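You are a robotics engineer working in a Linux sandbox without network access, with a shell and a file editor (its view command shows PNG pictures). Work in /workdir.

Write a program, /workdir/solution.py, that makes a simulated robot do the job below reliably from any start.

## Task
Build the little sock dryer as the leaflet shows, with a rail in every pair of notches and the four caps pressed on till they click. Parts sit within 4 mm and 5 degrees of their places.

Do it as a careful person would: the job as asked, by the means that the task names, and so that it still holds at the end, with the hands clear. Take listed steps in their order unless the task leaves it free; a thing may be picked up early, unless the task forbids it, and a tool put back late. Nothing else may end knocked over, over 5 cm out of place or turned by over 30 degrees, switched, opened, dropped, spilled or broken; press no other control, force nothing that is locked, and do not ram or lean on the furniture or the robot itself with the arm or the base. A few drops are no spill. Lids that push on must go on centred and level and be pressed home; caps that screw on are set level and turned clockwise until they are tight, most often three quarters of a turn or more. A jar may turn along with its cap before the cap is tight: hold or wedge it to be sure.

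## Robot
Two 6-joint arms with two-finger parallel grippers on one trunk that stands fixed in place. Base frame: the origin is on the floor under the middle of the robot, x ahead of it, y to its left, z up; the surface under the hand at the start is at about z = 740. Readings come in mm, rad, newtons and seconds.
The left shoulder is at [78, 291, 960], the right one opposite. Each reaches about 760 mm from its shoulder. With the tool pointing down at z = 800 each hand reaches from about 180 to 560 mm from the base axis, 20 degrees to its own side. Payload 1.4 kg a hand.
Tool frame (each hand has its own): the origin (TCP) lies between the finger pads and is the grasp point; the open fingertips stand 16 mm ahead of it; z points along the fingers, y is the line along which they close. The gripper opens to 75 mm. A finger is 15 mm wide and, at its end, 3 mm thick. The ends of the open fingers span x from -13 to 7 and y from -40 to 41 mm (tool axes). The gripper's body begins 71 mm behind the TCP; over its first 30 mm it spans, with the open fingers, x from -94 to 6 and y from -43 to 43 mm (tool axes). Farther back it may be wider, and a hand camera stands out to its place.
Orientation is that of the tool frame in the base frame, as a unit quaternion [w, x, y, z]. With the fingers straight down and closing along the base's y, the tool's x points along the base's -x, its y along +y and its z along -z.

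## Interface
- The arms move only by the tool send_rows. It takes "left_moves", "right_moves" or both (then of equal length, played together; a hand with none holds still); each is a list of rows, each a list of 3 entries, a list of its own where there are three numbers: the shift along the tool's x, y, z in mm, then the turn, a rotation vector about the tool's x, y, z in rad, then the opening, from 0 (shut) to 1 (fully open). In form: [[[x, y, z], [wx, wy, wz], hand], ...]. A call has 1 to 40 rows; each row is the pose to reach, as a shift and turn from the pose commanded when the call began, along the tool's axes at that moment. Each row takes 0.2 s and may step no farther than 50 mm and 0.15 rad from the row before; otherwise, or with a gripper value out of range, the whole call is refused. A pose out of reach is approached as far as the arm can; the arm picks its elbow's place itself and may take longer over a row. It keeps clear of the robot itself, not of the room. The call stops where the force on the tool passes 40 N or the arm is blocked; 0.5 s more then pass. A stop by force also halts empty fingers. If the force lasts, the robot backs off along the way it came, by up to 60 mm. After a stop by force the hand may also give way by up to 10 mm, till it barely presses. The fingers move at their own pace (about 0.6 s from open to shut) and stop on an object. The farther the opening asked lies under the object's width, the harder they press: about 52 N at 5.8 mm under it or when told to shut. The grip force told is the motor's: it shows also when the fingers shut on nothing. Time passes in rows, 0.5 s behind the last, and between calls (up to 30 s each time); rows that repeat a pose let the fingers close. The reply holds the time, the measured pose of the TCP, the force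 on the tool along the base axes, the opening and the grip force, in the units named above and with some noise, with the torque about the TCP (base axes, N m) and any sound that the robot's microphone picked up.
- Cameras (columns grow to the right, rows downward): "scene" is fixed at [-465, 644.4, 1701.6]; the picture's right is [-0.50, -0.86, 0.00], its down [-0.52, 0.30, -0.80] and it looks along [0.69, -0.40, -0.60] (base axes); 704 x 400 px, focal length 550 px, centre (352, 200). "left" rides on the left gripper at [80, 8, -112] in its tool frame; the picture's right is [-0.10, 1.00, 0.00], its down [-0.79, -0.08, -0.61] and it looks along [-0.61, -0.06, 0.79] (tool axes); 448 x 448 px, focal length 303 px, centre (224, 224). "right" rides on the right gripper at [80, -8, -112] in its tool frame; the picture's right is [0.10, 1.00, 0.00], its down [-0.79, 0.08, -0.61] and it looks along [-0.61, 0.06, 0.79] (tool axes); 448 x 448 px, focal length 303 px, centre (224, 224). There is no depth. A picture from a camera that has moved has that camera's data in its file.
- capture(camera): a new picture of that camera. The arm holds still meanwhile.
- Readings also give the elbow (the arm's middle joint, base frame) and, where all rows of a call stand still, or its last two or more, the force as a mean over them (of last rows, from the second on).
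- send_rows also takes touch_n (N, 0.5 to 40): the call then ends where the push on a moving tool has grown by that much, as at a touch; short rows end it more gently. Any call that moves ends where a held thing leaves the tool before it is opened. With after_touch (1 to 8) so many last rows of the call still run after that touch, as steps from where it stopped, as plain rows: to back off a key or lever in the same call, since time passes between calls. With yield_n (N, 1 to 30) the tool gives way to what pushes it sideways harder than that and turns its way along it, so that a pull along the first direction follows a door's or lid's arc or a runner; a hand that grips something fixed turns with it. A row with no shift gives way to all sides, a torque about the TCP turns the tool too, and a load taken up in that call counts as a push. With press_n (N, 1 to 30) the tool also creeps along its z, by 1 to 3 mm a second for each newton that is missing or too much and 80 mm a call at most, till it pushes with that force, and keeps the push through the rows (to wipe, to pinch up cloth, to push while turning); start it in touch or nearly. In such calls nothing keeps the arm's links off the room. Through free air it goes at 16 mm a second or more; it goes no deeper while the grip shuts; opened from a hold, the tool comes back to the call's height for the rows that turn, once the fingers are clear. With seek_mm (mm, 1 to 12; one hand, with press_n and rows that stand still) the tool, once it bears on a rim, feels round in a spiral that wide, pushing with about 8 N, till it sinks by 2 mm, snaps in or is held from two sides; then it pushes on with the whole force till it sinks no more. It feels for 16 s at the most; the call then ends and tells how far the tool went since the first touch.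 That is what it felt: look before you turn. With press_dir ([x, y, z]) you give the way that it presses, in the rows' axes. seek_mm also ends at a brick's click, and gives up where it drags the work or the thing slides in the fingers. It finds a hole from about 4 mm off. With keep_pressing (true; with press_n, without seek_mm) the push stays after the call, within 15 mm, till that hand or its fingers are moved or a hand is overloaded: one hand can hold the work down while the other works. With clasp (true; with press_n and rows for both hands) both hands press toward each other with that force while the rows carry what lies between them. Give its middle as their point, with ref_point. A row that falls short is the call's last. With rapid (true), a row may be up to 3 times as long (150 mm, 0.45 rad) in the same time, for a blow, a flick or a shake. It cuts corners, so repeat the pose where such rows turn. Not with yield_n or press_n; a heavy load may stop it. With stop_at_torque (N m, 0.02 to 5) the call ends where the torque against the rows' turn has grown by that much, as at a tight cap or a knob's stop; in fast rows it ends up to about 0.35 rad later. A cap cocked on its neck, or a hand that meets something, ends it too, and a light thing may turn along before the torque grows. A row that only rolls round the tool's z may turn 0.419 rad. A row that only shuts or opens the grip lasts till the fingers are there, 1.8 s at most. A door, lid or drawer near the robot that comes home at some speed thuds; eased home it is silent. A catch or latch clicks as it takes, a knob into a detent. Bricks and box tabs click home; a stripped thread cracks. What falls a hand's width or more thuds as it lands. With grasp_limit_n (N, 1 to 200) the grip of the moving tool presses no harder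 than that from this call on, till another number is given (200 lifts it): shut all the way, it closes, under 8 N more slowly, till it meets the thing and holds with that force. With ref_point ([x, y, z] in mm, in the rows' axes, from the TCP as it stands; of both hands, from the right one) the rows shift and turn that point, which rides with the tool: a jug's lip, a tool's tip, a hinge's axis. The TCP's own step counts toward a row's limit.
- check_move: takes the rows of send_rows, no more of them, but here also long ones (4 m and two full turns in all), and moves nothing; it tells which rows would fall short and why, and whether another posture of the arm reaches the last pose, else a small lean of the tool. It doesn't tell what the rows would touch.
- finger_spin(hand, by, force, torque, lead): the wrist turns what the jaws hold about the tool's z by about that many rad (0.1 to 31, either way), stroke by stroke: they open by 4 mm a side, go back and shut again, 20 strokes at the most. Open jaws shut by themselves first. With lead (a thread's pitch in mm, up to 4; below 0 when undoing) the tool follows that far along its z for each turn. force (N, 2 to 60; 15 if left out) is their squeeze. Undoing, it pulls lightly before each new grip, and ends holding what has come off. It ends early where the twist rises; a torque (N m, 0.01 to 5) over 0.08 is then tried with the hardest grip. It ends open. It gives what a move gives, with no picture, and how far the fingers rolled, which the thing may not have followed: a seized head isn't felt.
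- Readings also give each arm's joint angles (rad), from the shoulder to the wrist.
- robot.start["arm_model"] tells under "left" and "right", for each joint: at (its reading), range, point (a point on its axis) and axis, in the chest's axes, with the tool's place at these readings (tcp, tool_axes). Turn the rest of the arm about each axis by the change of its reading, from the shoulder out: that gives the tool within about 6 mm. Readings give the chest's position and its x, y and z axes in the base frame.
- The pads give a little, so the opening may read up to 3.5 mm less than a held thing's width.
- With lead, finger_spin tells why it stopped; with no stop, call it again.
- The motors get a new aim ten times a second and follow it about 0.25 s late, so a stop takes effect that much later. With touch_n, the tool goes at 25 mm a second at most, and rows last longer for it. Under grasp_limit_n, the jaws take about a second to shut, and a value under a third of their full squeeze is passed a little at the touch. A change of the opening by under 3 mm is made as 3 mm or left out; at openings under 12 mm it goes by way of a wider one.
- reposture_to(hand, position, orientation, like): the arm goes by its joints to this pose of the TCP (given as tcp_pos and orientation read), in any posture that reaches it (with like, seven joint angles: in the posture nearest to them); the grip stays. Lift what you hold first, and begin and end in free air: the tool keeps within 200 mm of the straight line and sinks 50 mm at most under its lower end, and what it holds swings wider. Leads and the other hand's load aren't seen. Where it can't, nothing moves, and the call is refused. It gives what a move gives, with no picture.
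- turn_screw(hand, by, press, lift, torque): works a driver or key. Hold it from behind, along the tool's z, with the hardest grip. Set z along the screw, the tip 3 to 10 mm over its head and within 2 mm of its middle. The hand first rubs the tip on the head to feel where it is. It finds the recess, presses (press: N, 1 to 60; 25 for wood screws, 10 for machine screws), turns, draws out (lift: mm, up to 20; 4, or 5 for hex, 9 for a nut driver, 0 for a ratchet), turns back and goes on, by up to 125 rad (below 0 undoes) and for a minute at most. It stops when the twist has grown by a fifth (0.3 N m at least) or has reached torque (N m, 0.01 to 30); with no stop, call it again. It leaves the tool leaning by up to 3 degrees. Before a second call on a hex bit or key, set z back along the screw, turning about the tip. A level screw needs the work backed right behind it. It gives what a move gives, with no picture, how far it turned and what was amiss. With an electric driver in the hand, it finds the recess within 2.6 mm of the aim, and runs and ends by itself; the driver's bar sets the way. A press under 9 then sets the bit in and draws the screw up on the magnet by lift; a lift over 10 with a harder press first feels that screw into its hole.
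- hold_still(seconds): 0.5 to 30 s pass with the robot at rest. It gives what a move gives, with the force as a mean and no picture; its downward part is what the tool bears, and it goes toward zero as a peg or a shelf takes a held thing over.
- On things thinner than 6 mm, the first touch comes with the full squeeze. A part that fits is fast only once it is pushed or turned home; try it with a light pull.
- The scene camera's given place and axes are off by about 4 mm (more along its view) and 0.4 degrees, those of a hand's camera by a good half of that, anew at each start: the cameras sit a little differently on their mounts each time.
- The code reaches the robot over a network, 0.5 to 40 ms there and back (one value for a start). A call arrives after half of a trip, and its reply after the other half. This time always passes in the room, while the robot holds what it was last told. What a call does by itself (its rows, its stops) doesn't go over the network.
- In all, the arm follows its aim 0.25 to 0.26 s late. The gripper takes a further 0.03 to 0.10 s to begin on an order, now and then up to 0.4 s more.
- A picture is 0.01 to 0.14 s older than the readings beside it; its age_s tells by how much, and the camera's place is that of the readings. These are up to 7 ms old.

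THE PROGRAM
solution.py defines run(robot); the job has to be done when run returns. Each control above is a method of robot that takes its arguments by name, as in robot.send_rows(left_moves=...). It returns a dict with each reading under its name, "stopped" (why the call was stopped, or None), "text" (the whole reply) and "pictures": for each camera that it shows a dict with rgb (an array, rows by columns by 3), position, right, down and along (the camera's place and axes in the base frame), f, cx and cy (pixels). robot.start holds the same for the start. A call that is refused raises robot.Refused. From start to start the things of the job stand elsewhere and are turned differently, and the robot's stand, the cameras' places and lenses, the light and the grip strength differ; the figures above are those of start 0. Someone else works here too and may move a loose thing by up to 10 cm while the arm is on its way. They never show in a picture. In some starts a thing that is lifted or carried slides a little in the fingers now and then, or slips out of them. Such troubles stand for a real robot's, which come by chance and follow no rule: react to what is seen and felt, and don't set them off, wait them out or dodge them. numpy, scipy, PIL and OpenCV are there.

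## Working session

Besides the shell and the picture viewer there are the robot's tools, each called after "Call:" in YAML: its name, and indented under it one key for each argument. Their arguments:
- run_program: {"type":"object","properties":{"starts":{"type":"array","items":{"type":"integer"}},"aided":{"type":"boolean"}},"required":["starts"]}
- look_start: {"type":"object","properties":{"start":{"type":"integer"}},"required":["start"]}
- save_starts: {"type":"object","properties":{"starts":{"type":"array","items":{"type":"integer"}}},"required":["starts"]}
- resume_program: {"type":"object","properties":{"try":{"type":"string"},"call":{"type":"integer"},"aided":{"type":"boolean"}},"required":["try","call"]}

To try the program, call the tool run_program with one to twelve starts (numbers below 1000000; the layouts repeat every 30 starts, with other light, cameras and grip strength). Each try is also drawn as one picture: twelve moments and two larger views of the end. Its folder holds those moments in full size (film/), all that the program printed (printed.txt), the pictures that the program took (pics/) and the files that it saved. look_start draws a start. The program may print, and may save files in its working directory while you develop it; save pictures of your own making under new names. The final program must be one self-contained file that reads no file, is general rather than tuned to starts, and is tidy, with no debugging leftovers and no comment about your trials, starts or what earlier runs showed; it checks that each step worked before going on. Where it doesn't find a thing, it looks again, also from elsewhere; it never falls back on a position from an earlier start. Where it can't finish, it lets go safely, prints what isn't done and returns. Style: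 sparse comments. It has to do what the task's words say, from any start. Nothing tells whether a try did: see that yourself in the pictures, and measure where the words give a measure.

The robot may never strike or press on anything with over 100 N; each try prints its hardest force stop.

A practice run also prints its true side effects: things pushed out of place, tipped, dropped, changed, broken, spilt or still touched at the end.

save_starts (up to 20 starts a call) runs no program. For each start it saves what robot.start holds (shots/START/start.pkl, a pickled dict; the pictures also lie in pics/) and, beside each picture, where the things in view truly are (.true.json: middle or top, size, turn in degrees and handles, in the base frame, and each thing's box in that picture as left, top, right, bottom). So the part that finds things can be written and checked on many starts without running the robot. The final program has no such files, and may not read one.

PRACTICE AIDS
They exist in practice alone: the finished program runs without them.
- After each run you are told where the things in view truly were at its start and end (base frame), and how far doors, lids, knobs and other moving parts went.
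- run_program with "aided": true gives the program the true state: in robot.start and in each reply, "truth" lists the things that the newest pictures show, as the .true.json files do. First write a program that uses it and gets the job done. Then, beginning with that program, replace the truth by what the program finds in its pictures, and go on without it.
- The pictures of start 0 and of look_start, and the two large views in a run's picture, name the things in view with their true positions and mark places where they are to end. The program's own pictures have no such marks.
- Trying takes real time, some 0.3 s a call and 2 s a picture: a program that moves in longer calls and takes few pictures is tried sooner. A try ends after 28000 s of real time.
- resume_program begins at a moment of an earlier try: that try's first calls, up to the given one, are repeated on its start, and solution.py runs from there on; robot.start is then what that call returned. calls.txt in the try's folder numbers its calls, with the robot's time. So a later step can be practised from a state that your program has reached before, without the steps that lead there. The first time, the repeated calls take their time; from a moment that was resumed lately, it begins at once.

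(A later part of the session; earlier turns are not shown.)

```bash
cd /workdir && cat src/j_search.py
```

```text
# ---------------------------------------------------------------- looking for things

def overviews(hand):
    """High postures from which a hand's camera sees its side of the table."""
    far, near = (-0.22, -0.02, -0.08), (-0.3, 0.25, -0.08)
    return [np.array([yaw * SIDE[hand], *pitches, 0, 0]) for yaw, pitches in ((0.2, far), (0.1, near), (-0.55, near), (-0.5, far))]


# half turns that change a part's outline only a little
REVERSALS = {"wide": rot(0, PI), "narrow": rot(0, PI), "upright": rot(0, PI)}


class Finder:
    def __init__(self, hands):
        self.hands, self.world = hands, hands.world

    def clues(self, views):
        scene = self.world.scene(self.world.of_kind("board", "tray"))
        return [Clues(view, scene) for view in views]

    def tour(self, stray):
        views = []
        for arm in self.hands.free_arms():
            for posture in overviews(arm.hand):
                posture = posture + stray * RNG.uniform(-1, 1, 6) * (0.3, 0, 0, 0, 0.1, 0.5)
                if self.hands.space(arm, gap=75.0).clearance(posture)[0] > 20:
                    with suppress(Trouble):
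                        self.hands.travel(arm, posture, opening=75.0)
                        views.append(self.world.picture(arm))
            with suppress(Trouble):
                self.hands.park(arm)
        return views

    def survey(self):
        """Learns the arms' faults from the base, then finds the holders, their stock and what lies loose."""
        world = self.world
        for attempt in range(3):
            views = self.tour(attempt > 0)
            if (world.base.known or self.anchor(views)) and all(p.known or self.add_holder(p, views) for p in (world.tray, world.board)):
                break
        else:
            raise Trouble("the base, the board or the tray was not found")
        world.site = world.board.pose
        for view in views:
            world.review(view, [world.base])
        for part in [p for p in world.parts if p.known and p.parent is not None and p.kind != "upright"]:
            _, share, length = fit(part.shape, part.pose, spread_about(part.shape.middle, 1, 0.3), views, world.scene([part]), 100)
            dbg("stock", part.kind, share, length)
            part.known = part.sure = share > 0.4
        around = apply(world.base.pose, np.c_[np.linspace(-80, 80, 20), np.resize([-45, 45], 20), np.zeros(20)])
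        world.front_edge = table_edge([Clues(v, world.scene()) for v in views], around, (world.board.middle[1], world.tray.middle[1]))
        self.recognise(views, ["wide", "narrow", "upright", "rail"], self.allowed())
        self.recognise(views, ["cap"], self.allowed())

    def anchor(self, views):
        world, base = self.world, self.world.base
        found = [(*hunt(PROBES["base"][0], [clues], self.allowed(), 3000), clues.view) for clues in self.clues(views)]
        dbg("anchor", np.array([f[1] for f in found]) * 100)
        found = sorted([f for f in found if f[1] > 0.4], key=lambda f: -f[1])
        if not found:
            return False
        base.put(None, found[0][0], spread_about((0, 0, 0), (30, 30, 0.1), (0.02, 0.02, 5)))
        base.known = self.confirm(base, [view for _, _, view in found])
        return base.known

    def confirm(self, part, views):
        """Corrects the estimate with earlier views; True if any of them shows a part where it is thought to be."""
        return any([self.world.review(view) and part.found for view in views])

    def add_holder(self, holder, views):
        world = self.world
        for view in views:
            with view.arm.as_at(view):
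                world.aim(view)
        pose, score = hunt(PROBES[holder.kind][0], self.clues(views), self.allowed(), 8000)
        flat = spread_about(holder.shape.middle, (4, 4, 0.1), (0.02, 0.02, 1))
        dbg("holder", holder.kind, score, pose[:3, 3], heading(pose) / DEG)
        if score < 0.7:
            return False
        holder.put(None, pose, flat)
        for kind, local in STOCK[holder.kind]:
            play = {"upright": (0.3, 0.4), "rail": ((2, 0.5, 0.5), 0.1)}.get(kind, ((1, 1, 0.3), (0.1, 0.1, 0.5)))
            part = next(p for p in world.of_kind(kind) if not p.known)
            part.put(holder, local, spread_about((0, 0, 15), *play))
            part.sure = True
        return True

    def allowed(self, centre=None, radius=None):
        site = self.world.site

        def test(points):
            good = (points[:, 0] > 165) & (centre is None or norm(points[:, :2] - centre[:2]) < radius)
            for pose, half, _, _ in [] if site is None else moved(site, SURROUNDINGS):
                good &= (np.abs(apply(inv(pose), points)) > half)[:, :2].any(1)
            return good
        return test

    def best_fit(self, guesses, views, least):
        """The part and pose that explain the views best, of guesses (part, pose, how vague); None if none does."""
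        fits = [(*fit(p.shape, pose, loose_spread(p.shape, scale), views, self.world.scene()), p) for p, pose, scale in guesses]
        dbg_fits(fits)
        scored = []
        for pose, share, length, part in fits:
            share -= 0.03 * max(TABLE - 2 - apply(pose, part.shape.corners)[:, 2].min(), 0)
            if share > least and length > 50:
                scored.append((share ** 2 * length, part, pose))
        return max(scored, key=lambda s: s[0])[1:] if scored else None

    def recognise(self, views, kinds, allowed, hints=(), least=0.3):
        """Explains what is unknown in the views by the parts that are missing; hints are guesses to try as well."""
        world, clues = self.world, self.clues(views)
        while missing := {p.kind: p for p in world.of_kind(*kinds) + [hint[0] for hint in hints] if not p.known}:
            guesses = [hint for hint in hints if not hint[0].known]
            for kind, part in missing.items():
                hunts = [hunt(probes, clues, allowed) for probes in PROBES[kind]]
                guesses += [(part, pose, 0.4) for pose, score in hunts if score > max(0.3, 0.6 * max(s for _, s in hunts))]
            best = self.best_fit(guesses, views, least)
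            if best is None:
                break
            part, pose = best
            if part.kind in REVERSALS:
                other_way = pose @ shift_by(part.shape.middle) @ REVERSALS[part.kind] @ shift_by(-part.shape.middle)
                part, pose = self.best_fit([(part, pose, 0.3), (part, other_way, 0.4)], views, least) or best
            part.put(None, pose, loose_spread(part.shape))
            part.sure = False
            for clue in clues:
                clue.cover([(pose, part.shape)])

    def close_views(self, target, size, count, along=(0, 0, 0)):
        """Pictures of a place from near by and from different sides, by preference along an axis."""
        hands, views, taken = self.hands, [], [np.array([0, 0, -1.0])]
        scene = self.world.scene(self.world.of_kind("board", "tray"))
        for arm in sorted(hands.free_arms(), key=lambda arm: norm(ROOT[arm.hand] - target)):
            postures = hands.viewpoints(arm, target, 130 + size, 220 + 1.3 * size, count=12000)[:40]
            cameras = fk(arm.hand, postures) @ arm.mount
            rays = unit(cameras[:, :3, 3] - target)
            hidden = [Lens(c, arm.f, arm.centre).hidden(apply(inv(c), target[None]), scene)[0] for c in cameras]
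            merit = 2 * np.abs(rays @ along) - np.abs(rays[:, 2] - 0.75) - hidden
            for _ in range(min(4, len(postures))):
                if len(views) == count:
                    return views
                apart = np.minimum(np.arccos(np.clip(rays @ np.transpose(taken), -1, 1)).min(1), 0.9)
                k = np.argmax(merit + apart - Space.stride(arm.posture, postures) / 5000)
                taken.append(rays[k])
                with suppress(Trouble):
                    hands.travel(arm, postures[k], opening=75.0)
                    views.append(self.world.observe(arm))
        return views

    def inspect(self, part, poses=()):
        """Looks closely at how a loose part lies, which may be at other poses too; it is unknown afterwards if it is not there."""
        world, middle = self.world, part.middle
        hints = [(part, part.pose, 0.5), (part, part.pose, 2)] + [(part, pose, 1.2) for pose in poses]
        part.known, part.blocking = False, True
        views = self.close_views(middle, part.shape.size, 3)
        part.blocking = False
        for radius in (25 + 0.3 * part.shape.size, 150):
            if views and not part.known:
                self.recognise(views, [], self.allowed(middle, radius), hints, 0.5)
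        if part.known and part.kind == "cap":
            self.check_cap(part, views)
        if part.known:
            self.confirm(part, views)
            part.sure = True

    def check_cap(self, cap, views):
        """Tells which way a cap's mouth points, with more pictures of its ends if need be."""
        cap.known, cap.blocking = False, True
        pose, share, lead = turn_cap(cap.pose, views, self.world.scene())
        dbg("cap", share, lead, pose[2, 2])
        if share < 0.75 or lead < 0.1:
            views += self.close_views(cap.middle, cap.shape.size, 2, pose[:3, 2])
            pose, share, lead = turn_cap(pose, views, self.world.scene())
            dbg("cap again", share, lead, pose[2, 2])
        cap.put(None, pose, loose_spread(cap.shape, 0.5))
        cap.known, cap.blocking = share > 0.72, False

    def search(self, kind):
        """Looks over the whole table for the missing parts of a kind."""
        views = [self.world.review(view) for view in self.tour(True)]
        self.recognise(views, [kind], self.allowed())

    def find_again(self, holder):
        """Finds the base, the board or the tray, with what it holds, after it has been moved."""
        world, former = self.world, holder.pose
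        others = [p for p in world.parts if holder in (p, p.parent) or p.kind in ("board", "tray")]
        for attempt in range(3):
            views = self.tour(True) if attempt else self.close_views(holder.middle, 250, 2)
            guesses = [(former, 30, 6)]
            pose, score = hunt(PROBES[holder.kind][0], [Clues(v, world.scene(others)) for v in views], self.allowed(holder.middle, 200))
            if score > 0.3:
                guesses.append((pose @ rot(2, PI * (pose[:3, 0] @ former[:3, 0] < 0)), 5, 1.5))
            fits = [fit(holder.shape, guess, spread_about(holder.shape.middle, (s, s, 0.1), (0.02, 0.02, turn)), views, world.scene([holder]), 1500)
                    for guess, s, turn in guesses]
            dbg("find again", holder.kind, score, [f[1:] for f in fits])
            pose = max(fits, key=lambda f: f[2])[0]
            holder.put(None, shift(*pose[:2, 3], TABLE) @ rot(2, heading(pose)), spread_about(holder.shape.middle, (4, 4, 0.1), (0.02, 0.02, 1.5)))
            if self.confirm(holder, views):
                return
            holder.put(None, former, spread_about(holder.shape.middle, (4, 4, 0.1), (0.02, 0.02, 1.5)))
        raise Trouble(f"the {holder.kind} is not to be found")
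```

```bash
cd /workdir && cat src/k_build.py src/h_find.py
```

```text
# ---------------------------------------------------------------- the job

# how far a seated part may lie off its seat: about a point, shifts and turns (degrees)
PLAY = {"upright": ((0, 0, 15), 0.25, (0.35, 0.35, 0.1)), "wide": ((0, 0, 0), (0.8, 0.8, 0.2), (0.6, 0.15, 0.5)),
        "narrow": ((0, 0, 0), (1.3, 1.3, 0.2), (0.6, 0.15, 0.8)), "rail": ((0, 0, 0), (1.8, 0.7, 0.4), (0.1, 0.1, 0.3)),
        "cap": ((0, 0, 0), 1.2, (1, 1, 0.1))}
NAMES = {"wide": "wide arm", "narrow": "narrow arm"}


class Builder:
    MOST_SETBACKS = 30

    def __init__(self, robot):
        self.world = World(robot)
        self.hands, self.planner = Hands(self.world), Planner(self.world)
        self.finder, self.steps = Finder(self.hands), leaflet(self.world.base)
        self.move, self.setbacks = None, 0

    def build(self):
        self.wake()
        self.finder.survey()
        self.set_up_base()
        self.assemble()

    def assemble(self):
        while step := next((step for step in self.steps if not all(seat.part for seat in step)), None):
            dbg_check(self, step[0].kind)
            self.fill(self.next_seat(step))
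            if step[0].kind == "rail" and all(seat.part for seat in step):
                self.audit()

    def wake(self):
        for arm in self.world.arms.values():
            self.world.calibrate_mount(arm, View(self.world.robot.start["pictures"][arm.hand]))
            arm.follow(np.linspace(arm.q, arm.q - (0, 0.25, 0, 0, 0, 0), 5)[1:])
            self.hands.park(arm)

    def set_up_base(self):
        for _ in range(3):
            move = self.planner.building_site()
            if move is None:
                return
            dbg_move(self.world, move)
            with suppress(Trouble):
                self.hands.slide(move)
            self.finder.find_again(self.world.base)

    def next_seat(self, step):
        """The empty seat that lies farthest from the hand that will likely fill it."""
        source = self.world.tray if step[0].kind == "rail" else self.world.board
        root = min(ROOT.values(), key=lambda r: norm(r - source.middle))
        return max((seat for seat in step if seat.part is None), key=lambda seat: norm(seat.pose()[:3, 3] - root))

    def supply(self, kind):
        """The parts of a kind that are free and have been seen well."""
        free = [p for p in self.world.of_kind(kind) if p.seat is None]
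        for attempt in range(4):
            for part in free:
                if part.known and not part.sure:
                    self.finder.inspect(part)
            known = [p for p in free if p.known]
            if len(known) == len(free) or (known and attempt):
                return known
            self.finder.search(kind)
        raise Trouble(f"no {kind} is to be found")

    def fill(self, seat):
        relays = 0
        for _ in range(12):
            try:
                self.free_hands()
                parts = self.supply(seat.kind)
                astray = [p for p in parts if norm(p.middle - apply(seat.pose(), p.shape.middle)) < seat.gates[0] + 15]
                if astray and seat.holds(astray[0]):
                    return self.book(astray[0], seat)
                self.move = self.planner.plan(astray or parts, seat, relays)
                if self.move is None:
                    for part in astray or parts:
                        part.sure = False
                    raise Trouble(f"no way was found to bring the {seat.kind} to its place")
                dbg_move(self.world, self.move)
                self.carry_out(self.move)
                if seat.part:
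                    return
                relays += 1
            except Trouble as trouble:
                self.take_note(trouble)
                if self.move:
                    self.move.shun()
        raise Trouble(f"the {seat.kind} could not be put in its place")

    def take_note(self, trouble):
        dbg("TROUBLE", trouble)
        self.setbacks += 1
        if self.setbacks > self.MOST_SETBACKS:
            raise trouble
        if isinstance(trouble, Moved):
            with suppress(Trouble):
                self.finder.find_again(trouble.holder)

    def carry_out(self, move):
        hands, arm, part, seat = self.hands, self.world.arms[move.hand], move.part, move.seat
        height, entered = lift_of(part), seat.holders and seat.entered(part)
        hands.take(move)
        if not entered:
            hands.lift(arm, height)
        if not seat.holders:
            return hands.put_down(move)
        for attempt in range(3):
            try:
                if attempt or not entered:
                    hands.bring(move)
                hands.insert(move)
                break
            except Trouble as trouble:
                if arm.load is None:
                    break
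                if attempt == 2 or arm.dropped:
                    raise
                self.take_note(trouble)
                hands.jostled(move, 4)
                hands.park(arm.partner)
        self.check(part, seat, arm)

    def check(self, part, seat, arm):
        """Books a part as seated if it is heard or seen to be; else finds out how it lies."""
        left_at = part.pose
        if not part.clicked:
            seen = self.hands.examine(part, seat, arm)
            if not seen or (part.kind != "cap" and not seat.holds(part)):
                part.put(None, part.pose if seen else left_at, loose_spread(part.shape))
                self.finder.inspect(part, [seat.pose(height) for height in np.arange(0, seat.gates[0] + 12, 12)])
            if not (part.known and seat.holds(part)):
                raise Trouble(f"the {part.kind} is not home")
        self.book(part, seat)

    def book(self, part, seat):
        base = self.world.base
        seat.part, part.seat = part, seat
        part.put(base, inv(base.pose) @ seat.pose(), spread_about(*PLAY[part.kind]))

    def audit(self):
        """Looks at the rails from several sides; a notch that has lost its rail counts as empty again."""
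        rails = [p for p in self.world.of_kind("rail") if p.seat]
        for rail in rails:
            rail.credit = 0
            rail.loosen(spread_about((0, 0, 0), (0.5, 0.5, 3), (0.1, 1.2, 0.2)))
        views = self.finder.close_views(np.mean([rail.middle for rail in rails], 0), 120, 4)
        dbg("NOTE audit", [rail.credit for rail in rails], np.array([rail.seat.top(rail) for rail in rails]))
        for rail in rails if views else []:
            seat = rail.seat
            if rail.credit > 0 and seat.holds(rail):
                self.book(rail, seat)
                continue
            seat.part = rail.seat = None
            try:
                self.check(rail, seat, views[-1].arm)
            except Trouble as trouble:
                self.take_note(trouble)

    def free_hands(self):
        """Puts down, or looks for, the part of a move that failed."""
        for arm in self.world.arms.values():
            part = arm.load
            if arm.dropped:
                dbg("DROPPED")
                last, arm.load = part.pose, None
                lying = shift(*part.middle[:2], TABLE) @ rot(2, heading(last)) @ RESTS[part.kind][0]
                part.put(None, lying, loose_spread(part.shape))
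                self.finder.inspect(part, [last, self.move.origin])
            elif part is not None:
                move = self.planner.way_out(self.move)
                if move is None:
                    raise Trouble(f"there is no room to put the {part.kind} down")
                self.hands.put_down(move)

    def finish(self):
        """Lets go, draws the hands back and tells what is not done."""
        for _ in range(2):
            with suppress(Trouble):
                self.free_hands()
            for arm in self.world.arms.values():
                with suppress(Trouble):
                    self.hands.park(arm)
        missing = [seat.kind for step in self.steps for seat in step if seat.part is None]
        for kind in dict.fromkeys(missing):
            print(f"Not in place: {missing.count(kind)} x {NAMES.get(kind, kind)}")
        if not missing:
            print("The sock dryer is built.")


def run(robot):
    builder = Builder(robot)
    try:
        builder.build()
    except Trouble as trouble:
        print("Stopped early:", trouble)
    finally:
        builder.finish()
# ---------------------------------------------------------------- finding things in pictures

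STOCK = {"board": [("upright", shift(x, 0, BOARD_TOP)) for x in BOARD_UPRIGHTS]
         + [(kind, shift(0, y, BOARD_TOP)) for kind, rows in BOARD_ARMS.items() for y in rows],
         "tray": [("rail", shift(0, y, TRAY_RAIL_Z)) for y in TRAY_RAILS], "base": []}
HALO = {"base": 14, "board": 12, "tray": 12, "upright": 8, "rail": 7, "wide": 15, "narrow": 15, "cap": 9}


class Probes:
    """Pairs of points, in and beside a resting thing, that should differ in colour."""

    def __init__(self, kind, rest):
        self.kind, self.rest = kind, rest
        around, pairs = rot(2, degrees(0, 315, 45))[:, :3, 0], []
        for name, pose in [(kind, rest)] + [piece for piece in STOCK.get(kind, []) if piece[0] != "upright"]:
            shape = SHAPES[name]
            depths = [(shape.balls[:, :3] @ s.normals.T - s.offsets).max(1) for s in shape.solids]
            colours = np.array([s.colour for s in shape.solids])[np.argmin(depths, 0)]
            inside = np.repeat(apply(pose, shape.balls[:, :3]), len(around), 0)
            outside = inside + ((shape.balls[:, 3, None, None] + HALO[name]) * around).reshape(-1, 3)
            apart = Space("left", moved(pose, shape.blocks)).distance(Cluster(6, [0, 0, 0, 0]), shift_by(outside), len(ROBOT_BLOCKS))
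            pairs.append(np.c_[inside, outside, np.repeat(colours, len(around))][apart > HALO[name] - 2.5])
        pairs = np.vstack(pairs)
        pairs = np.vstack([RNG.permutation(pairs[pairs[:, 6] == colour])[:40] for colour in (BLUE, WHITE, WOOD)])
        self.inside, self.outside, self.colour = pairs[:, :3], pairs[:, 3:6], pairs[:, 6].astype(int)
        self.main = self.colour.min()
        self.centre = apply(rest, SHAPES[kind].middle)


PROBES = {kind: [Probes(kind, rest) for rest in RESTS.get(kind, [np.eye(4)])] for kind in HALO}


class Clues:
    """The colours of a view, where it shows the table and none of the known things."""

    def __init__(self, view, scene):
        self.view = view
        v, u = np.mgrid[0.5:view.rgb.shape[0]:2, 0.5:view.rgb.shape[1]:2]
        points = view.ground(np.c_[u.ravel(), v.ravel()], TABLE)
        self.points = apply(inv(view.pose), points).reshape(u.shape + (3,))
        self.open = (self.points[..., 2] > 30) & (norm(points[:, :2] - (400, 100)) < 800).reshape(u.shape)
        self.cover(view.screens + scene)

    def cover(self, scene):
        view = self.view
        self.open[self.open] = ~Lens(view.pose, view.f, view.centre).hidden(self.points[self.open], scene)
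        self.free = cv2.erode(cv2.resize(self.open.astype(np.float32), view.rgb.shape[1::-1]), np.ones((5, 5)), borderValue=0)

    def marks(self, colour):
        """Pixels that stand out in a colour."""
        layer, around = (cv2.GaussianBlur(self.view.layers[..., colour], (0, 0), sigma) for sigma in (0.8, 6))
        return np.argwhere((layer > 0.5) & (layer - around > 0.2) & (self.free > 0.5))[:, ::-1]

    def likeness(self, probes, places, blur):
        places, pair = inv(self.view.pose) @ places, np.arange(len(probes.colour))
        a, b = (self.view.project(places, p) for p in (probes.inside, probes.outside))
        own, beside = (self.view.blurred(blur, uv)[:, pair, probes.colour] for uv in (a, b))
        return (sample(self.free, a) * (np.clip(own - beside, -0.3, 1) * sample(self.free, b) - 0.4 * np.clip(0.7 - own, 0, 1))).mean(1)


def hunt(probes, clues, allowed, count=5000):
    """The likeliest pose of a resting thing among the clues, and how well it stands out."""
    seeds = []
    for clue in clues:
        marks = clue.marks(probes.main)
        if len(marks):
            anchors = RNG.choice(probes.inside[probes.colour == probes.main], 4 * len(marks))
            points = clue.view.ground(np.tile(marks, (4, 1)), TABLE + anchors[:, 2])
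            seeds.append(np.c_[points, anchors][allowed(points)])
    if not sum(map(len, seeds)):
        return None, 0.0
    seeds = RNG.choice(np.vstack(seeds), count)
    places = shift_by(seeds[:, :3]) @ rot(2, RNG.uniform(-PI, PI, count)) @ shift_by(-seeds[:, 3:])
    size, loose = max(SHAPES[probes.kind].size, 40), probes.kind not in STOCK
    for spread, blur in ((14, 2.5), (9, 2.5), (6, 2.5), (4, 1.5), (2.5, 1.5), (1.5, 0.8), (0, 0.8)):
        scores = sum(clue.likeness(probes, places, blur) for clue in clues)
        tops = apply(places, probes.inside)[..., 2] - TABLE - probes.inside[:, 2]
        scores -= 0.02 * np.maximum(-tops.min(1), 0) + 0.002 * np.abs(tops).max(1) + ~allowed(apply(places, probes.centre))
        best = np.argsort(-scores)[:int(3 * spread) + 1]
        places, score = places[best], scores[best[0]]
        steps = RNG.normal(size=(1200, 6)) * spread * np.array([1, 1, 0.4 * loose, 0, 0.4 * loose / size, 1 / size])
        steps[:len(places)] = 0
        places = np.resize(places, (1200, 4, 4)) @ shift_by(probes.centre) @ twist(steps) @ shift_by(-probes.centre)
    return places[0] @ probes.rest, score


def hollowness(view, pose, scene):
    """How much the darkness of a cap's two ends, as far as they face a camera, speaks for its pose."""
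    pose, score = inv(view.pose) @ pose, 0.0
    for z, outward in ((0, -1), (CAP_HEIGHT, 1)):
        points = apply(pose, np.vstack([ring(r, z, count=12) for r in (2, 4, 7.3)]))
        facing = -outward * pose[:3, 2] @ unit(points.mean(0))
        if facing > 0.2 and view.framed(points).all() and view.hidden(points, scene).mean() < 0.25:
            blue = sample(view.rgb, view.pixels(points)[None])[0, :, 2]
            dark = 1 - blue[:24].mean() / (np.median(blue[24:]) + 1)
            score += min(2 * facing, 1) * (np.clip(dark - 0.2, -0.2, 0.25) if z == 0 else -np.clip(dark - 0.15, 0, 0.3))
    return score


def turn_cap(guess, views, scene):
    """A cap's outline hardly tells how it rests, so all ways are tried: pose, share matched, lead over other ways."""
    shape, tried = SHAPES["cap"], []
    middle = shift_by(apply(guess, shape.middle))
    ways = [(middle @ turn @ shift_by(-shape.middle), (1.5, 1.5, 0.1), 0) for turn in (np.eye(4), rot(1, PI))]
    ways += [(middle @ rot(2, yaw) @ LYING @ shift_by(-shape.middle), (18, 1.5, 0.1), 0) for yaw in degrees(0, 320, 40)]
    for pose, turns, doubt in ways + [(guess @ flip, (12, 12, 0.1), 0.2) for flip in (np.eye(4), RESTS["cap"][2])]:
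        pose = fit(shape, pose, spread_about(shape.middle, 2.5, turns), views, scene, 300)[0]
        singly = [fit(shape, pose, spread_about(shape.middle, 0.8, 0.1), [view], scene, 60) for view in views]
        length = sum(f[2] for f in singly)
        share = length / (sum(f[2] / f[1] for f in singly if f[1]) + 1e-9)
        dark = sum(hollowness(view, f[0], scene) for view, f in zip(views, singly))
        tried.append((share + length / 1500 + 0.6 * dark - doubt, pose, share))
    dbg("cap ways", np.array([t[0] for t in tried]) * 100)
    score, pose, share = max(tried, key=lambda t: t[0])
    return pose, share, score - max(s for s, other, _ in tried if other[:3, 2] @ pose[:3, 2] < 0.7)


def table_edge(clues, sample_at, across):
    """How near to the robot the table is seen to come."""
    xs = np.arange(150.0, 500, 5)
    points = np.stack(np.broadcast_arrays(xs[:, None], np.linspace(*across, 60), TABLE), -1)
    votes = np.zeros((2, len(xs)))
    for clue in clues:
        logs = np.log(cv2.GaussianBlur(clue.view.rgb.astype(np.float32), (0, 0), 1.5) + 8)
        image = np.dstack([logs - logs.mean(2, keepdims=True), clue.free])
        own, all_over = (sample(image, clue.view.pixels(apply(inv(clue.view.pose), p))) for p in (sample_at[None], points))
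        own = own[own[..., 3] > 0.9]
        if len(own) > 8:
            seen = all_over[..., 3] > 0.9
            votes += (seen & (norm(all_over[..., :3] - np.median(own[:, :3], 0)) < 0.07)).sum(1), seen.sum(1)
    dbg("edge", np.round(votes[0] / (votes[1] + 1), 1)[::2])
    off = np.flatnonzero(votes[0] < 0.6 * votes[1] + 3)
    return xs[off[off < np.argmax(votes[0])].max(initial=0)] + 8
```

```bash
cd /workdir && cat src/i_work.py
```

```text
# ---------------------------------------------------------------- skills

ELBOW_ROOM = 18.0  # the robot refuses to bring its arms close to each other


def pad_spread(local, along, across, pitch, cant):
    """Doubt about a held part: it may slide and pitch between the pads, but hardly move across them."""
    about = adjoint(inv(local))
    return about @ spread_about((0, 0, 6), (along, across, along), (cant, pitch, cant)) @ about.T


def slip_spread(part):
    return pad_spread(part.local, 5, 0.3, 6, 0.5)


def flat_spread(part, shifts, turn, rise=0.05, tilt=0.01):
    """Doubt about a part that may have slid on the table."""
    about = adjoint(inv(part.pose) @ shift_by(part.middle))
    return about @ spread_about((0, 0, 0), (shifts, shifts, rise), (tilt, tilt, turn)) @ about.T


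def misfit_slopes(part, seat):
    """Slopes of how far a part's key points lie from its holders' axes."""
    def point_slopes(thing, point):
        pose, slopes = thing.locate()
        return np.diag([1, 1, 0.6]) @ pose[:3, :3] @ np.c_[np.eye(3), np.cross(point, np.eye(3))] @ slopes
    rise = (0, 0, seat.height(part))
    rows = [point_slopes(part, key) - point_slopes(holder, np.add(point, rise)) for key, (holder, point) in zip(seat.keys, seat.holders)]
    return np.vstack(rows) / np.sqrt(len(rows))


def first_reachable(hand, tools):
    postures = ik(hand, tools, 0.02)
    return postures[np.argmax(reachable(postures))]


def doubt(slopes, cov):
    return np.sqrt(np.trace(slopes @ cov @ slopes.T))


class Hands:
    """Moving about, looking, picking and placing."""

    def __init__(self, world):
        self.world, self.arms, self.estimate = world, world.arms, world.estimate

    def free_arms(self):
        return [arm for arm in self.arms.values() if arm.load is None]

    def space(self, arm, also=(), gap=None):
        load = arm.load
        balls = load and Cluster(6, np.c_[apply(load.local, load.shape.balls[:, :3]), load.shape.balls[:, 3]])
        blocks = self.world.blocks([load]) + padded(arm.partner.blocks + list(also), ELBOW_ROOM)
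        return Space(arm.hand, blocks, arm.gap if gap is None else gap, balls)

    def make_way(self, arm, posture):
        """Parks the other arm if it stands near the way to a posture."""
        room = Space(arm.hand, arm.partner.blocks, 75.0, self.space(arm).load, 90.0)
        if room.clearance(np.linspace(arm.posture, posture, 12)).min() < 80:
            try:
                self.park(arm.partner)
            except Trouble:
                self.park(arm)
                self.park(arm.partner)

    def travel(self, arm, posture, make_way=True, opening=None):
        if not reachable(posture):
            raise Trouble(f"the {arm.hand} arm cannot reach its goal")
        if opening is not None and self.space(arm).clearances(arm.posture, opening)[0, 0] > 12:
            arm.set_opening(opening)
        if make_way and not self.parked(arm.partner):
            self.make_way(arm, posture)
        space = self.space(arm)
        path = space.path(arm.posture, posture)
        if path is None:
            raise Trouble(f"no free way for the {arm.hand} arm")
        dbg("travel", arm.hand, len(path), "clear %.0f" % space.clearance(space.paced(path)).min())
        arm.follow(arm.motors([path[0], *space.paced(path)])[1:], hold=2)
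        if opening is not None:
            arm.set_opening(opening)

    def parked(self, arm):
        return np.abs(arm.q - PARKED[arm.hand]).max() < 0.2

    def park(self, arm):
        if not self.parked(arm):
            self.travel(arm, PARKED[arm.hand], False)

    def viewpoints(self, arm, target, near, far, also=(), count=5000):
        """Free postures in which the camera has a point well in view."""
        rise = np.arcsin(RNG.uniform(0.05, 1, count))
        aim = rot(2, RNG.uniform(-PI, PI, count)) @ rot(1, PI / 2 + rise) @ rot(2, RNG.uniform(-PI, PI, count))
        cameras = shift_by(target) @ aim @ shift(z=-RNG.uniform(near, far, count)) @ rot(0, -12 * DEG)
        q = ik(arm.hand, cameras @ inv(arm.mount), 0.12)
        q = q[reachable(q)]
        return q[self.space(arm, also=also, gap=75.0).clearance(q) > 28] if len(q) else q

    def worth(self, arm, posture, slopes, parts):
        """The doubt that would be left after a picture from a posture."""
        world, guess = self.world, copy.deepcopy(self.estimate)
        q = posture - arm.bias(arm.q)
        camera = arm.locate_camera(q)
        lens = Lens(camera[0], arm.f, arm.centre, world.screens(arm, q), world.bare_table())
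        guess.fade(arm.leftover, 0, 0.003 ** 2 * np.eye(6))
        evidence = []
        for part, outline in zip(parts, lens.outlines([(p.pose, p.shape) for p in parts], world.scene(), 70)):
            if outline.length > 30:
                pose, part_slopes = relative(camera, part.locate())
                evidence.append((part_slopes, *outline.information(pose, np.where(outline.silhouette & ~outline.pale, 0.5, 0.15))))
        if evidence:
            guess.absorb(*stacked(evidence)[:2])
        return doubt(slopes, guess.cov)

    def seek(self, view, part, spread):
        """Seeks, within a spread, a part that a picture did not show where it should be."""
        part.loosen(spread)
        self.world.observe(view.arm, view, [p for p in self.world.parts if p is not part])

    def watch(self, arm, part, seat, also=(), stay=True):
        """Brings an arm to where it sees best how a part lies to its seat."""
        slopes, parts = misfit_slopes(part, seat), [part] + [holder for holder, _ in seat.holders]
        target = seat.points(seat.height(part)).mean(0)
        size = 130 + 1.1 * np.ptp(seat.keys[:, 0])
        postures = list(self.viewpoints(arm, target, size, size + 170, also)[:16])
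        if stay and self.space(arm, also=also).clearance(arm.posture)[0] > 20:
            postures.append(arm.posture)
        costs = [self.worth(arm, q, slopes, parts) + Space.stride(arm.posture, q) / 12000 for q in postures]
        for k in np.argsort(costs)[:3]:
            with suppress(Trouble):
                if np.abs(postures[k] - arm.posture).max() > 0.01:
                    self.travel(arm, postures[k], False, 75.0)
                dbg("watch expects %.2f of" % costs[k], len(costs))
                return

    def doubt(self, part, seat):
        return doubt(misfit_slopes(part, seat), self.estimate.cov)

    def measure(self, arm, part, seat, also, wanted=0.5):
        """Looks until it is known well enough how a held part lies to its seat."""
        base, seat_found, part_found, sought = self.world.base, False, False, False
        for look in range(6):
            if look:
                self.watch(arm.partner, part, seat, also, look == 1)
            view = self.world.observe(arm.partner if look else arm)
            part_found = part.found or (part_found and not part.missed)
            if part.missed and not sought and (look or part.kind != "upright"):
                sought = True
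                self.seek(view, part, slip_spread(part))
            seat_found |= any(p.found and p.seen > 100 for p, _ in seat.holders)
            dbg("doubt %.2f" % self.doubt(part, seat), "misfit", seat.misfit(part))
            if base.missed and base.seen > 300 and not seat_found:
                raise Moved(base)
            if look and seat_found and part_found and self.doubt(part, seat) < wanted * (1 + 0.6 * look):
                return
        if self.doubt(part, seat) > 2.5:
            raise Trouble(f"the {part.kind} cannot be seen over its place")

    def examine(self, part, seat, placer):
        """Finds how a part that nobody holds lies in or near its seat; False if it is not seen there."""
        arms, base, misses, found = [placer.partner, placer], self.world.base, 0, False
        rise = 0.5 if part.kind == "upright" else 4  # an upright that has entered its socket drops to the floor
        part.put(base, inv(base.pose) @ seat.pose(), spread_about((0, 0, 0), (2.5, 2.5, rise), (1.5, 1.8, 1)))
        for look in range(6):
            arm = arms[look % 2]
            if look > 1:
                self.watch(arm, part, seat, stay=False)
            self.world.observe(arm)
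            misses, found = misses + part.missed, found or part.found
            dbg("examine %.2f" % self.doubt(part, seat), seat.misfit(part), seat.offsets(part)[:, 2])
            if misses == 3 + found:
                break
            if look and found and self.doubt(part, seat) < 0.8 + 0.15 * look:
                return True
        return False

    # -- taking

    def take(self, move):
        arm, part = self.arms[move.hand], move.part

        def tool(back=0.0):
            return part.pose @ move.from_twin @ move.grip @ move.nudge @ shift(z=-back)

        self.travel(arm, first_reachable(arm.hand, tool(move.standoff + np.array([12, 6, 0]))), opening=move.opening)
        self.world.observe(arm)
        if part.missed:
            part.sure, holder = False, part if part is self.world.base else part.parent
            if holder is not None and holder.missed:
                raise Moved(holder)
            raise Trouble(f"the {part.kind} is not where it was")
        within = np.clip((move.opening - move.width) / 4.5, 1.0, 2.3)
        weights = np.diag([1, 1, 0.7, 30, 30, 30])
        arm.glide(tool(move.standoff - 6))
        arm.settle(tool(move.standoff - 6), weights, within, 4)
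        arm.glide(tool(), 5.0)
        arm.settle(tool(), weights, within, 3)
        dbg("take at", pose_error(arm.pose, tool()) * [1, 1, 1, 57, 57, 57])
        slip = untwist(inv(arm.pose) @ tool() @ inv(move.nudge)) * (1, 0, 1, 0, 1, 0)
        arm.set_opening(0.0)
        dbg("gap", arm.gap, move.width)
        if not -4.5 < arm.gap - move.width < 1:
            part.sure = False
            arm.set_opening(move.opening)
            arm.glide(arm.pose @ shift(z=-move.standoff))
            raise Trouble(f"the {part.kind} was not gripped")
        local = twist(slip) @ inv(move.to_twin @ move.grip)
        part.put(arm, local, pad_spread(local, 1.3, 0.5, 1.3, 0.6))
        arm.load, arm.load_width = part, arm.gap

    def lift(self, arm, height):
        arm.glide(shift(z=height) @ arm.pose, 6.0)

    # -- leaving

    def holding(self, move, height):
        """The tool pose that holds the part at a height over its seat."""
        return move.seat.pose(height) @ inv(move.part.local)

    def push(self, move, height, force, pace=4.0):
        """Aims the part at a height over its seat and bears down on it; False if the arm gave up."""
        arm, seat = self.arms[move.hand], move.seat
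        give = arm.give(seat.points(height).mean(0), -force * seat.pose()[:3, 2])
        try:
            arm.glide(self.holding(move, height), pace, give)
        except Stopped:
            return False
        dbg("push to %.1f F %.0f" % (height, force), seat.misfit(move.part), "f", arm.force)
        return True

    def lower(self, move, height, stride):
        """Guides the part down to a height over its seat, pushing a little where it sticks."""
        part, seat, force = move.part, move.seat, 0.0
        limit = min(seat.force, 8)
        for _ in range(30):
            now = seat.height(part)
            if seat.top(part) < height + 1.5 or part.clicked:
                return True
            if not self.push(move, max(now - (stride if force == 0 else 5), height - 1), force):
                break
            if now - seat.height(part) > 1.5:
                force = max(force - 1, 0) * (now - seat.height(part) < 6)
            elif force >= limit:
                break
            else:
                force = min(1.5 * force + 2, limit)
        return False

    def swept(self, move):
        """The room that the arm takes up while it seats a part and draws back."""
        heights = np.linspace(0, move.seat.gates[0] + 12, 3)
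        tools = [self.holding(move, h) for h in heights] + [self.holding(move, 0) @ shift(z=-move.standoff - 20)]
        return [b for q in ik(move.hand, np.array(tools)) if reachable(q) for b in arm_blocks(move.hand, q, move.opening)]

    def bring(self, move):
        arm, part, seat = self.arms[move.hand], move.part, move.seat
        self.travel(arm, ik(arm.hand, self.holding(move, seat.above)))
        if seat.height(part) > seat.gates[0] + 22:
            arm.glide(self.holding(move, seat.gates[0] + 16))
        part.loosen(pad_spread(part.local, 0.7, 0.1, 0.7, 0.1))

    def pass_gate(self, move, gate, attempts):
        """Lines the part up over a gate and takes it through; if that fails, it ends a little above the gate."""
        arm, part, seat = self.arms[move.hand], move.part, move.seat
        depth = 20 if part.kind == "upright" else 7.5
        for attempt in range(attempts):
            if not gate + 3 < seat.height(part) < gate + 24:
                arm.glide(self.holding(move, gate + 9), 6.0)
            self.measure(arm, part, seat, self.swept(move))
            hover = shift(*RNG.normal(size=2) * 0.4 * max(attempt - 1, 0)) @ self.holding(move, gate + 5)
            arm.glide(hover, 4.0)
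            left = arm.settle(hover, lever_weights(hover, apply(part.pose, seat.keys), 0.3, 35), 0.8, 8)
            dbg("settle %.2f" % left, seat.misfit(part))
            entered = left < 4 and self.lower(move, gate - depth, 12) and norm(seat.offsets(part)[:, :2]).max() < 5
            if entered or part.clicked:
                return
            dbg("STUCK", gate)
            arm.glide(shift(z=gate + 13 - seat.height(part)) @ arm.pose)
            self.jostled(move, 1.5 + attempt)
        raise Trouble(f"the {part.kind} does not go in")

    def insert(self, move):
        """Brings a part as far home as it goes, and lets go of it; one that jams on its posts then slides down by itself."""
        part, seat = move.part, move.seat
        if seat.top(part) > seat.gates[0] - 3:
            self.pass_gate(move, seat.gates[0], 4)
        with suppress(Trouble):
            for gate in seat.gates[1:]:
                if seat.top(part) > gate - 3:
                    self.pass_gate(move, gate, 1)
            if part.kind == "cap":
                self.press(move)
            else:
                self.lower(move, -0.5, 16)
        self.jostled(move)
        self.release(move)

    def press(self, move):
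        """Presses ever harder till the cap clicks. The soft wrist gives so much that the robot may call the arm blocked."""
        stops = 0
        for force in (8, 11, 14, 17, 20, 24, 28):
            if not move.part.clicked and stops < 3:
                stops += not self.push(move, min(move.seat.height(move.part), 2) - 1, force)

    def put_down(self, move):
        arm, part = self.arms[move.hand], move.part
        self.travel(arm, ik(arm.hand, self.holding(move, move.seat.above)))
        view = self.world.observe(arm)
        if part.missed and part.kind != "upright":
            self.seek(view, part, slip_spread(part))
        arm.glide(self.holding(move, 9))
        arm.settle(self.holding(move, 6), np.diag([0.4, 0.4, 1, 30, 30, 30]), 2.0, 3)
        for _ in range(3):
            if move.seat.height(part) > 0.5:
                arm.glide(self.holding(move, -2), 3.0)
        dbg("put down", move.seat.height(part))
        self.release(move)
        part.sure = False

    def jostled(self, move, slip=1.0):
        base = self.world.base
        base.loosen(flat_spread(base, 1.0, 0.4))
        move.part.loosen(pad_spread(move.part.local, slip, 0.15, slip, 0.3))
        for holder, _ in move.seat.holders:
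            if holder.kind == "upright":
                holder.loosen(spread_about((0, 0, 15), 0.1, 0.3))

    def release(self, move):
        arm, part = self.arms[move.hand], move.part
        arm.load = None
        arm.follow([arm.q], np.zeros(6))
        arm.set_opening(move.opening)
        part.attach(self.world.base if move.seat.holders else None)
        part.loosen(spread_about(part.shape.middle, 1.0, 0.8))
        arm.glide(arm.pose @ shift(z=-move.standoff - 8), 6.0)

    def slide(self, move):
        arm, base = self.arms[move.hand], move.part
        self.take(move)
        try:
            way = ik(arm.hand, shift(z=1) @ between(base.pose, move.seat.final, 40) @ inv(base.local))
            if reachable(way).all():
                arm.follow(arm.motors(way)[1:])
        finally:
            dbg("slid", untwist(inv(move.seat.final) @ base.pose) * [1, 1, 1, 57, 57, 57])
            flat = shift(*base.pose[:2, 3], TABLE) @ rot(2, heading(base.pose))
            self.release(move)
            base.put(None, flat, 0)
            base.loosen(flat_spread(base, 5, 2.5))
```

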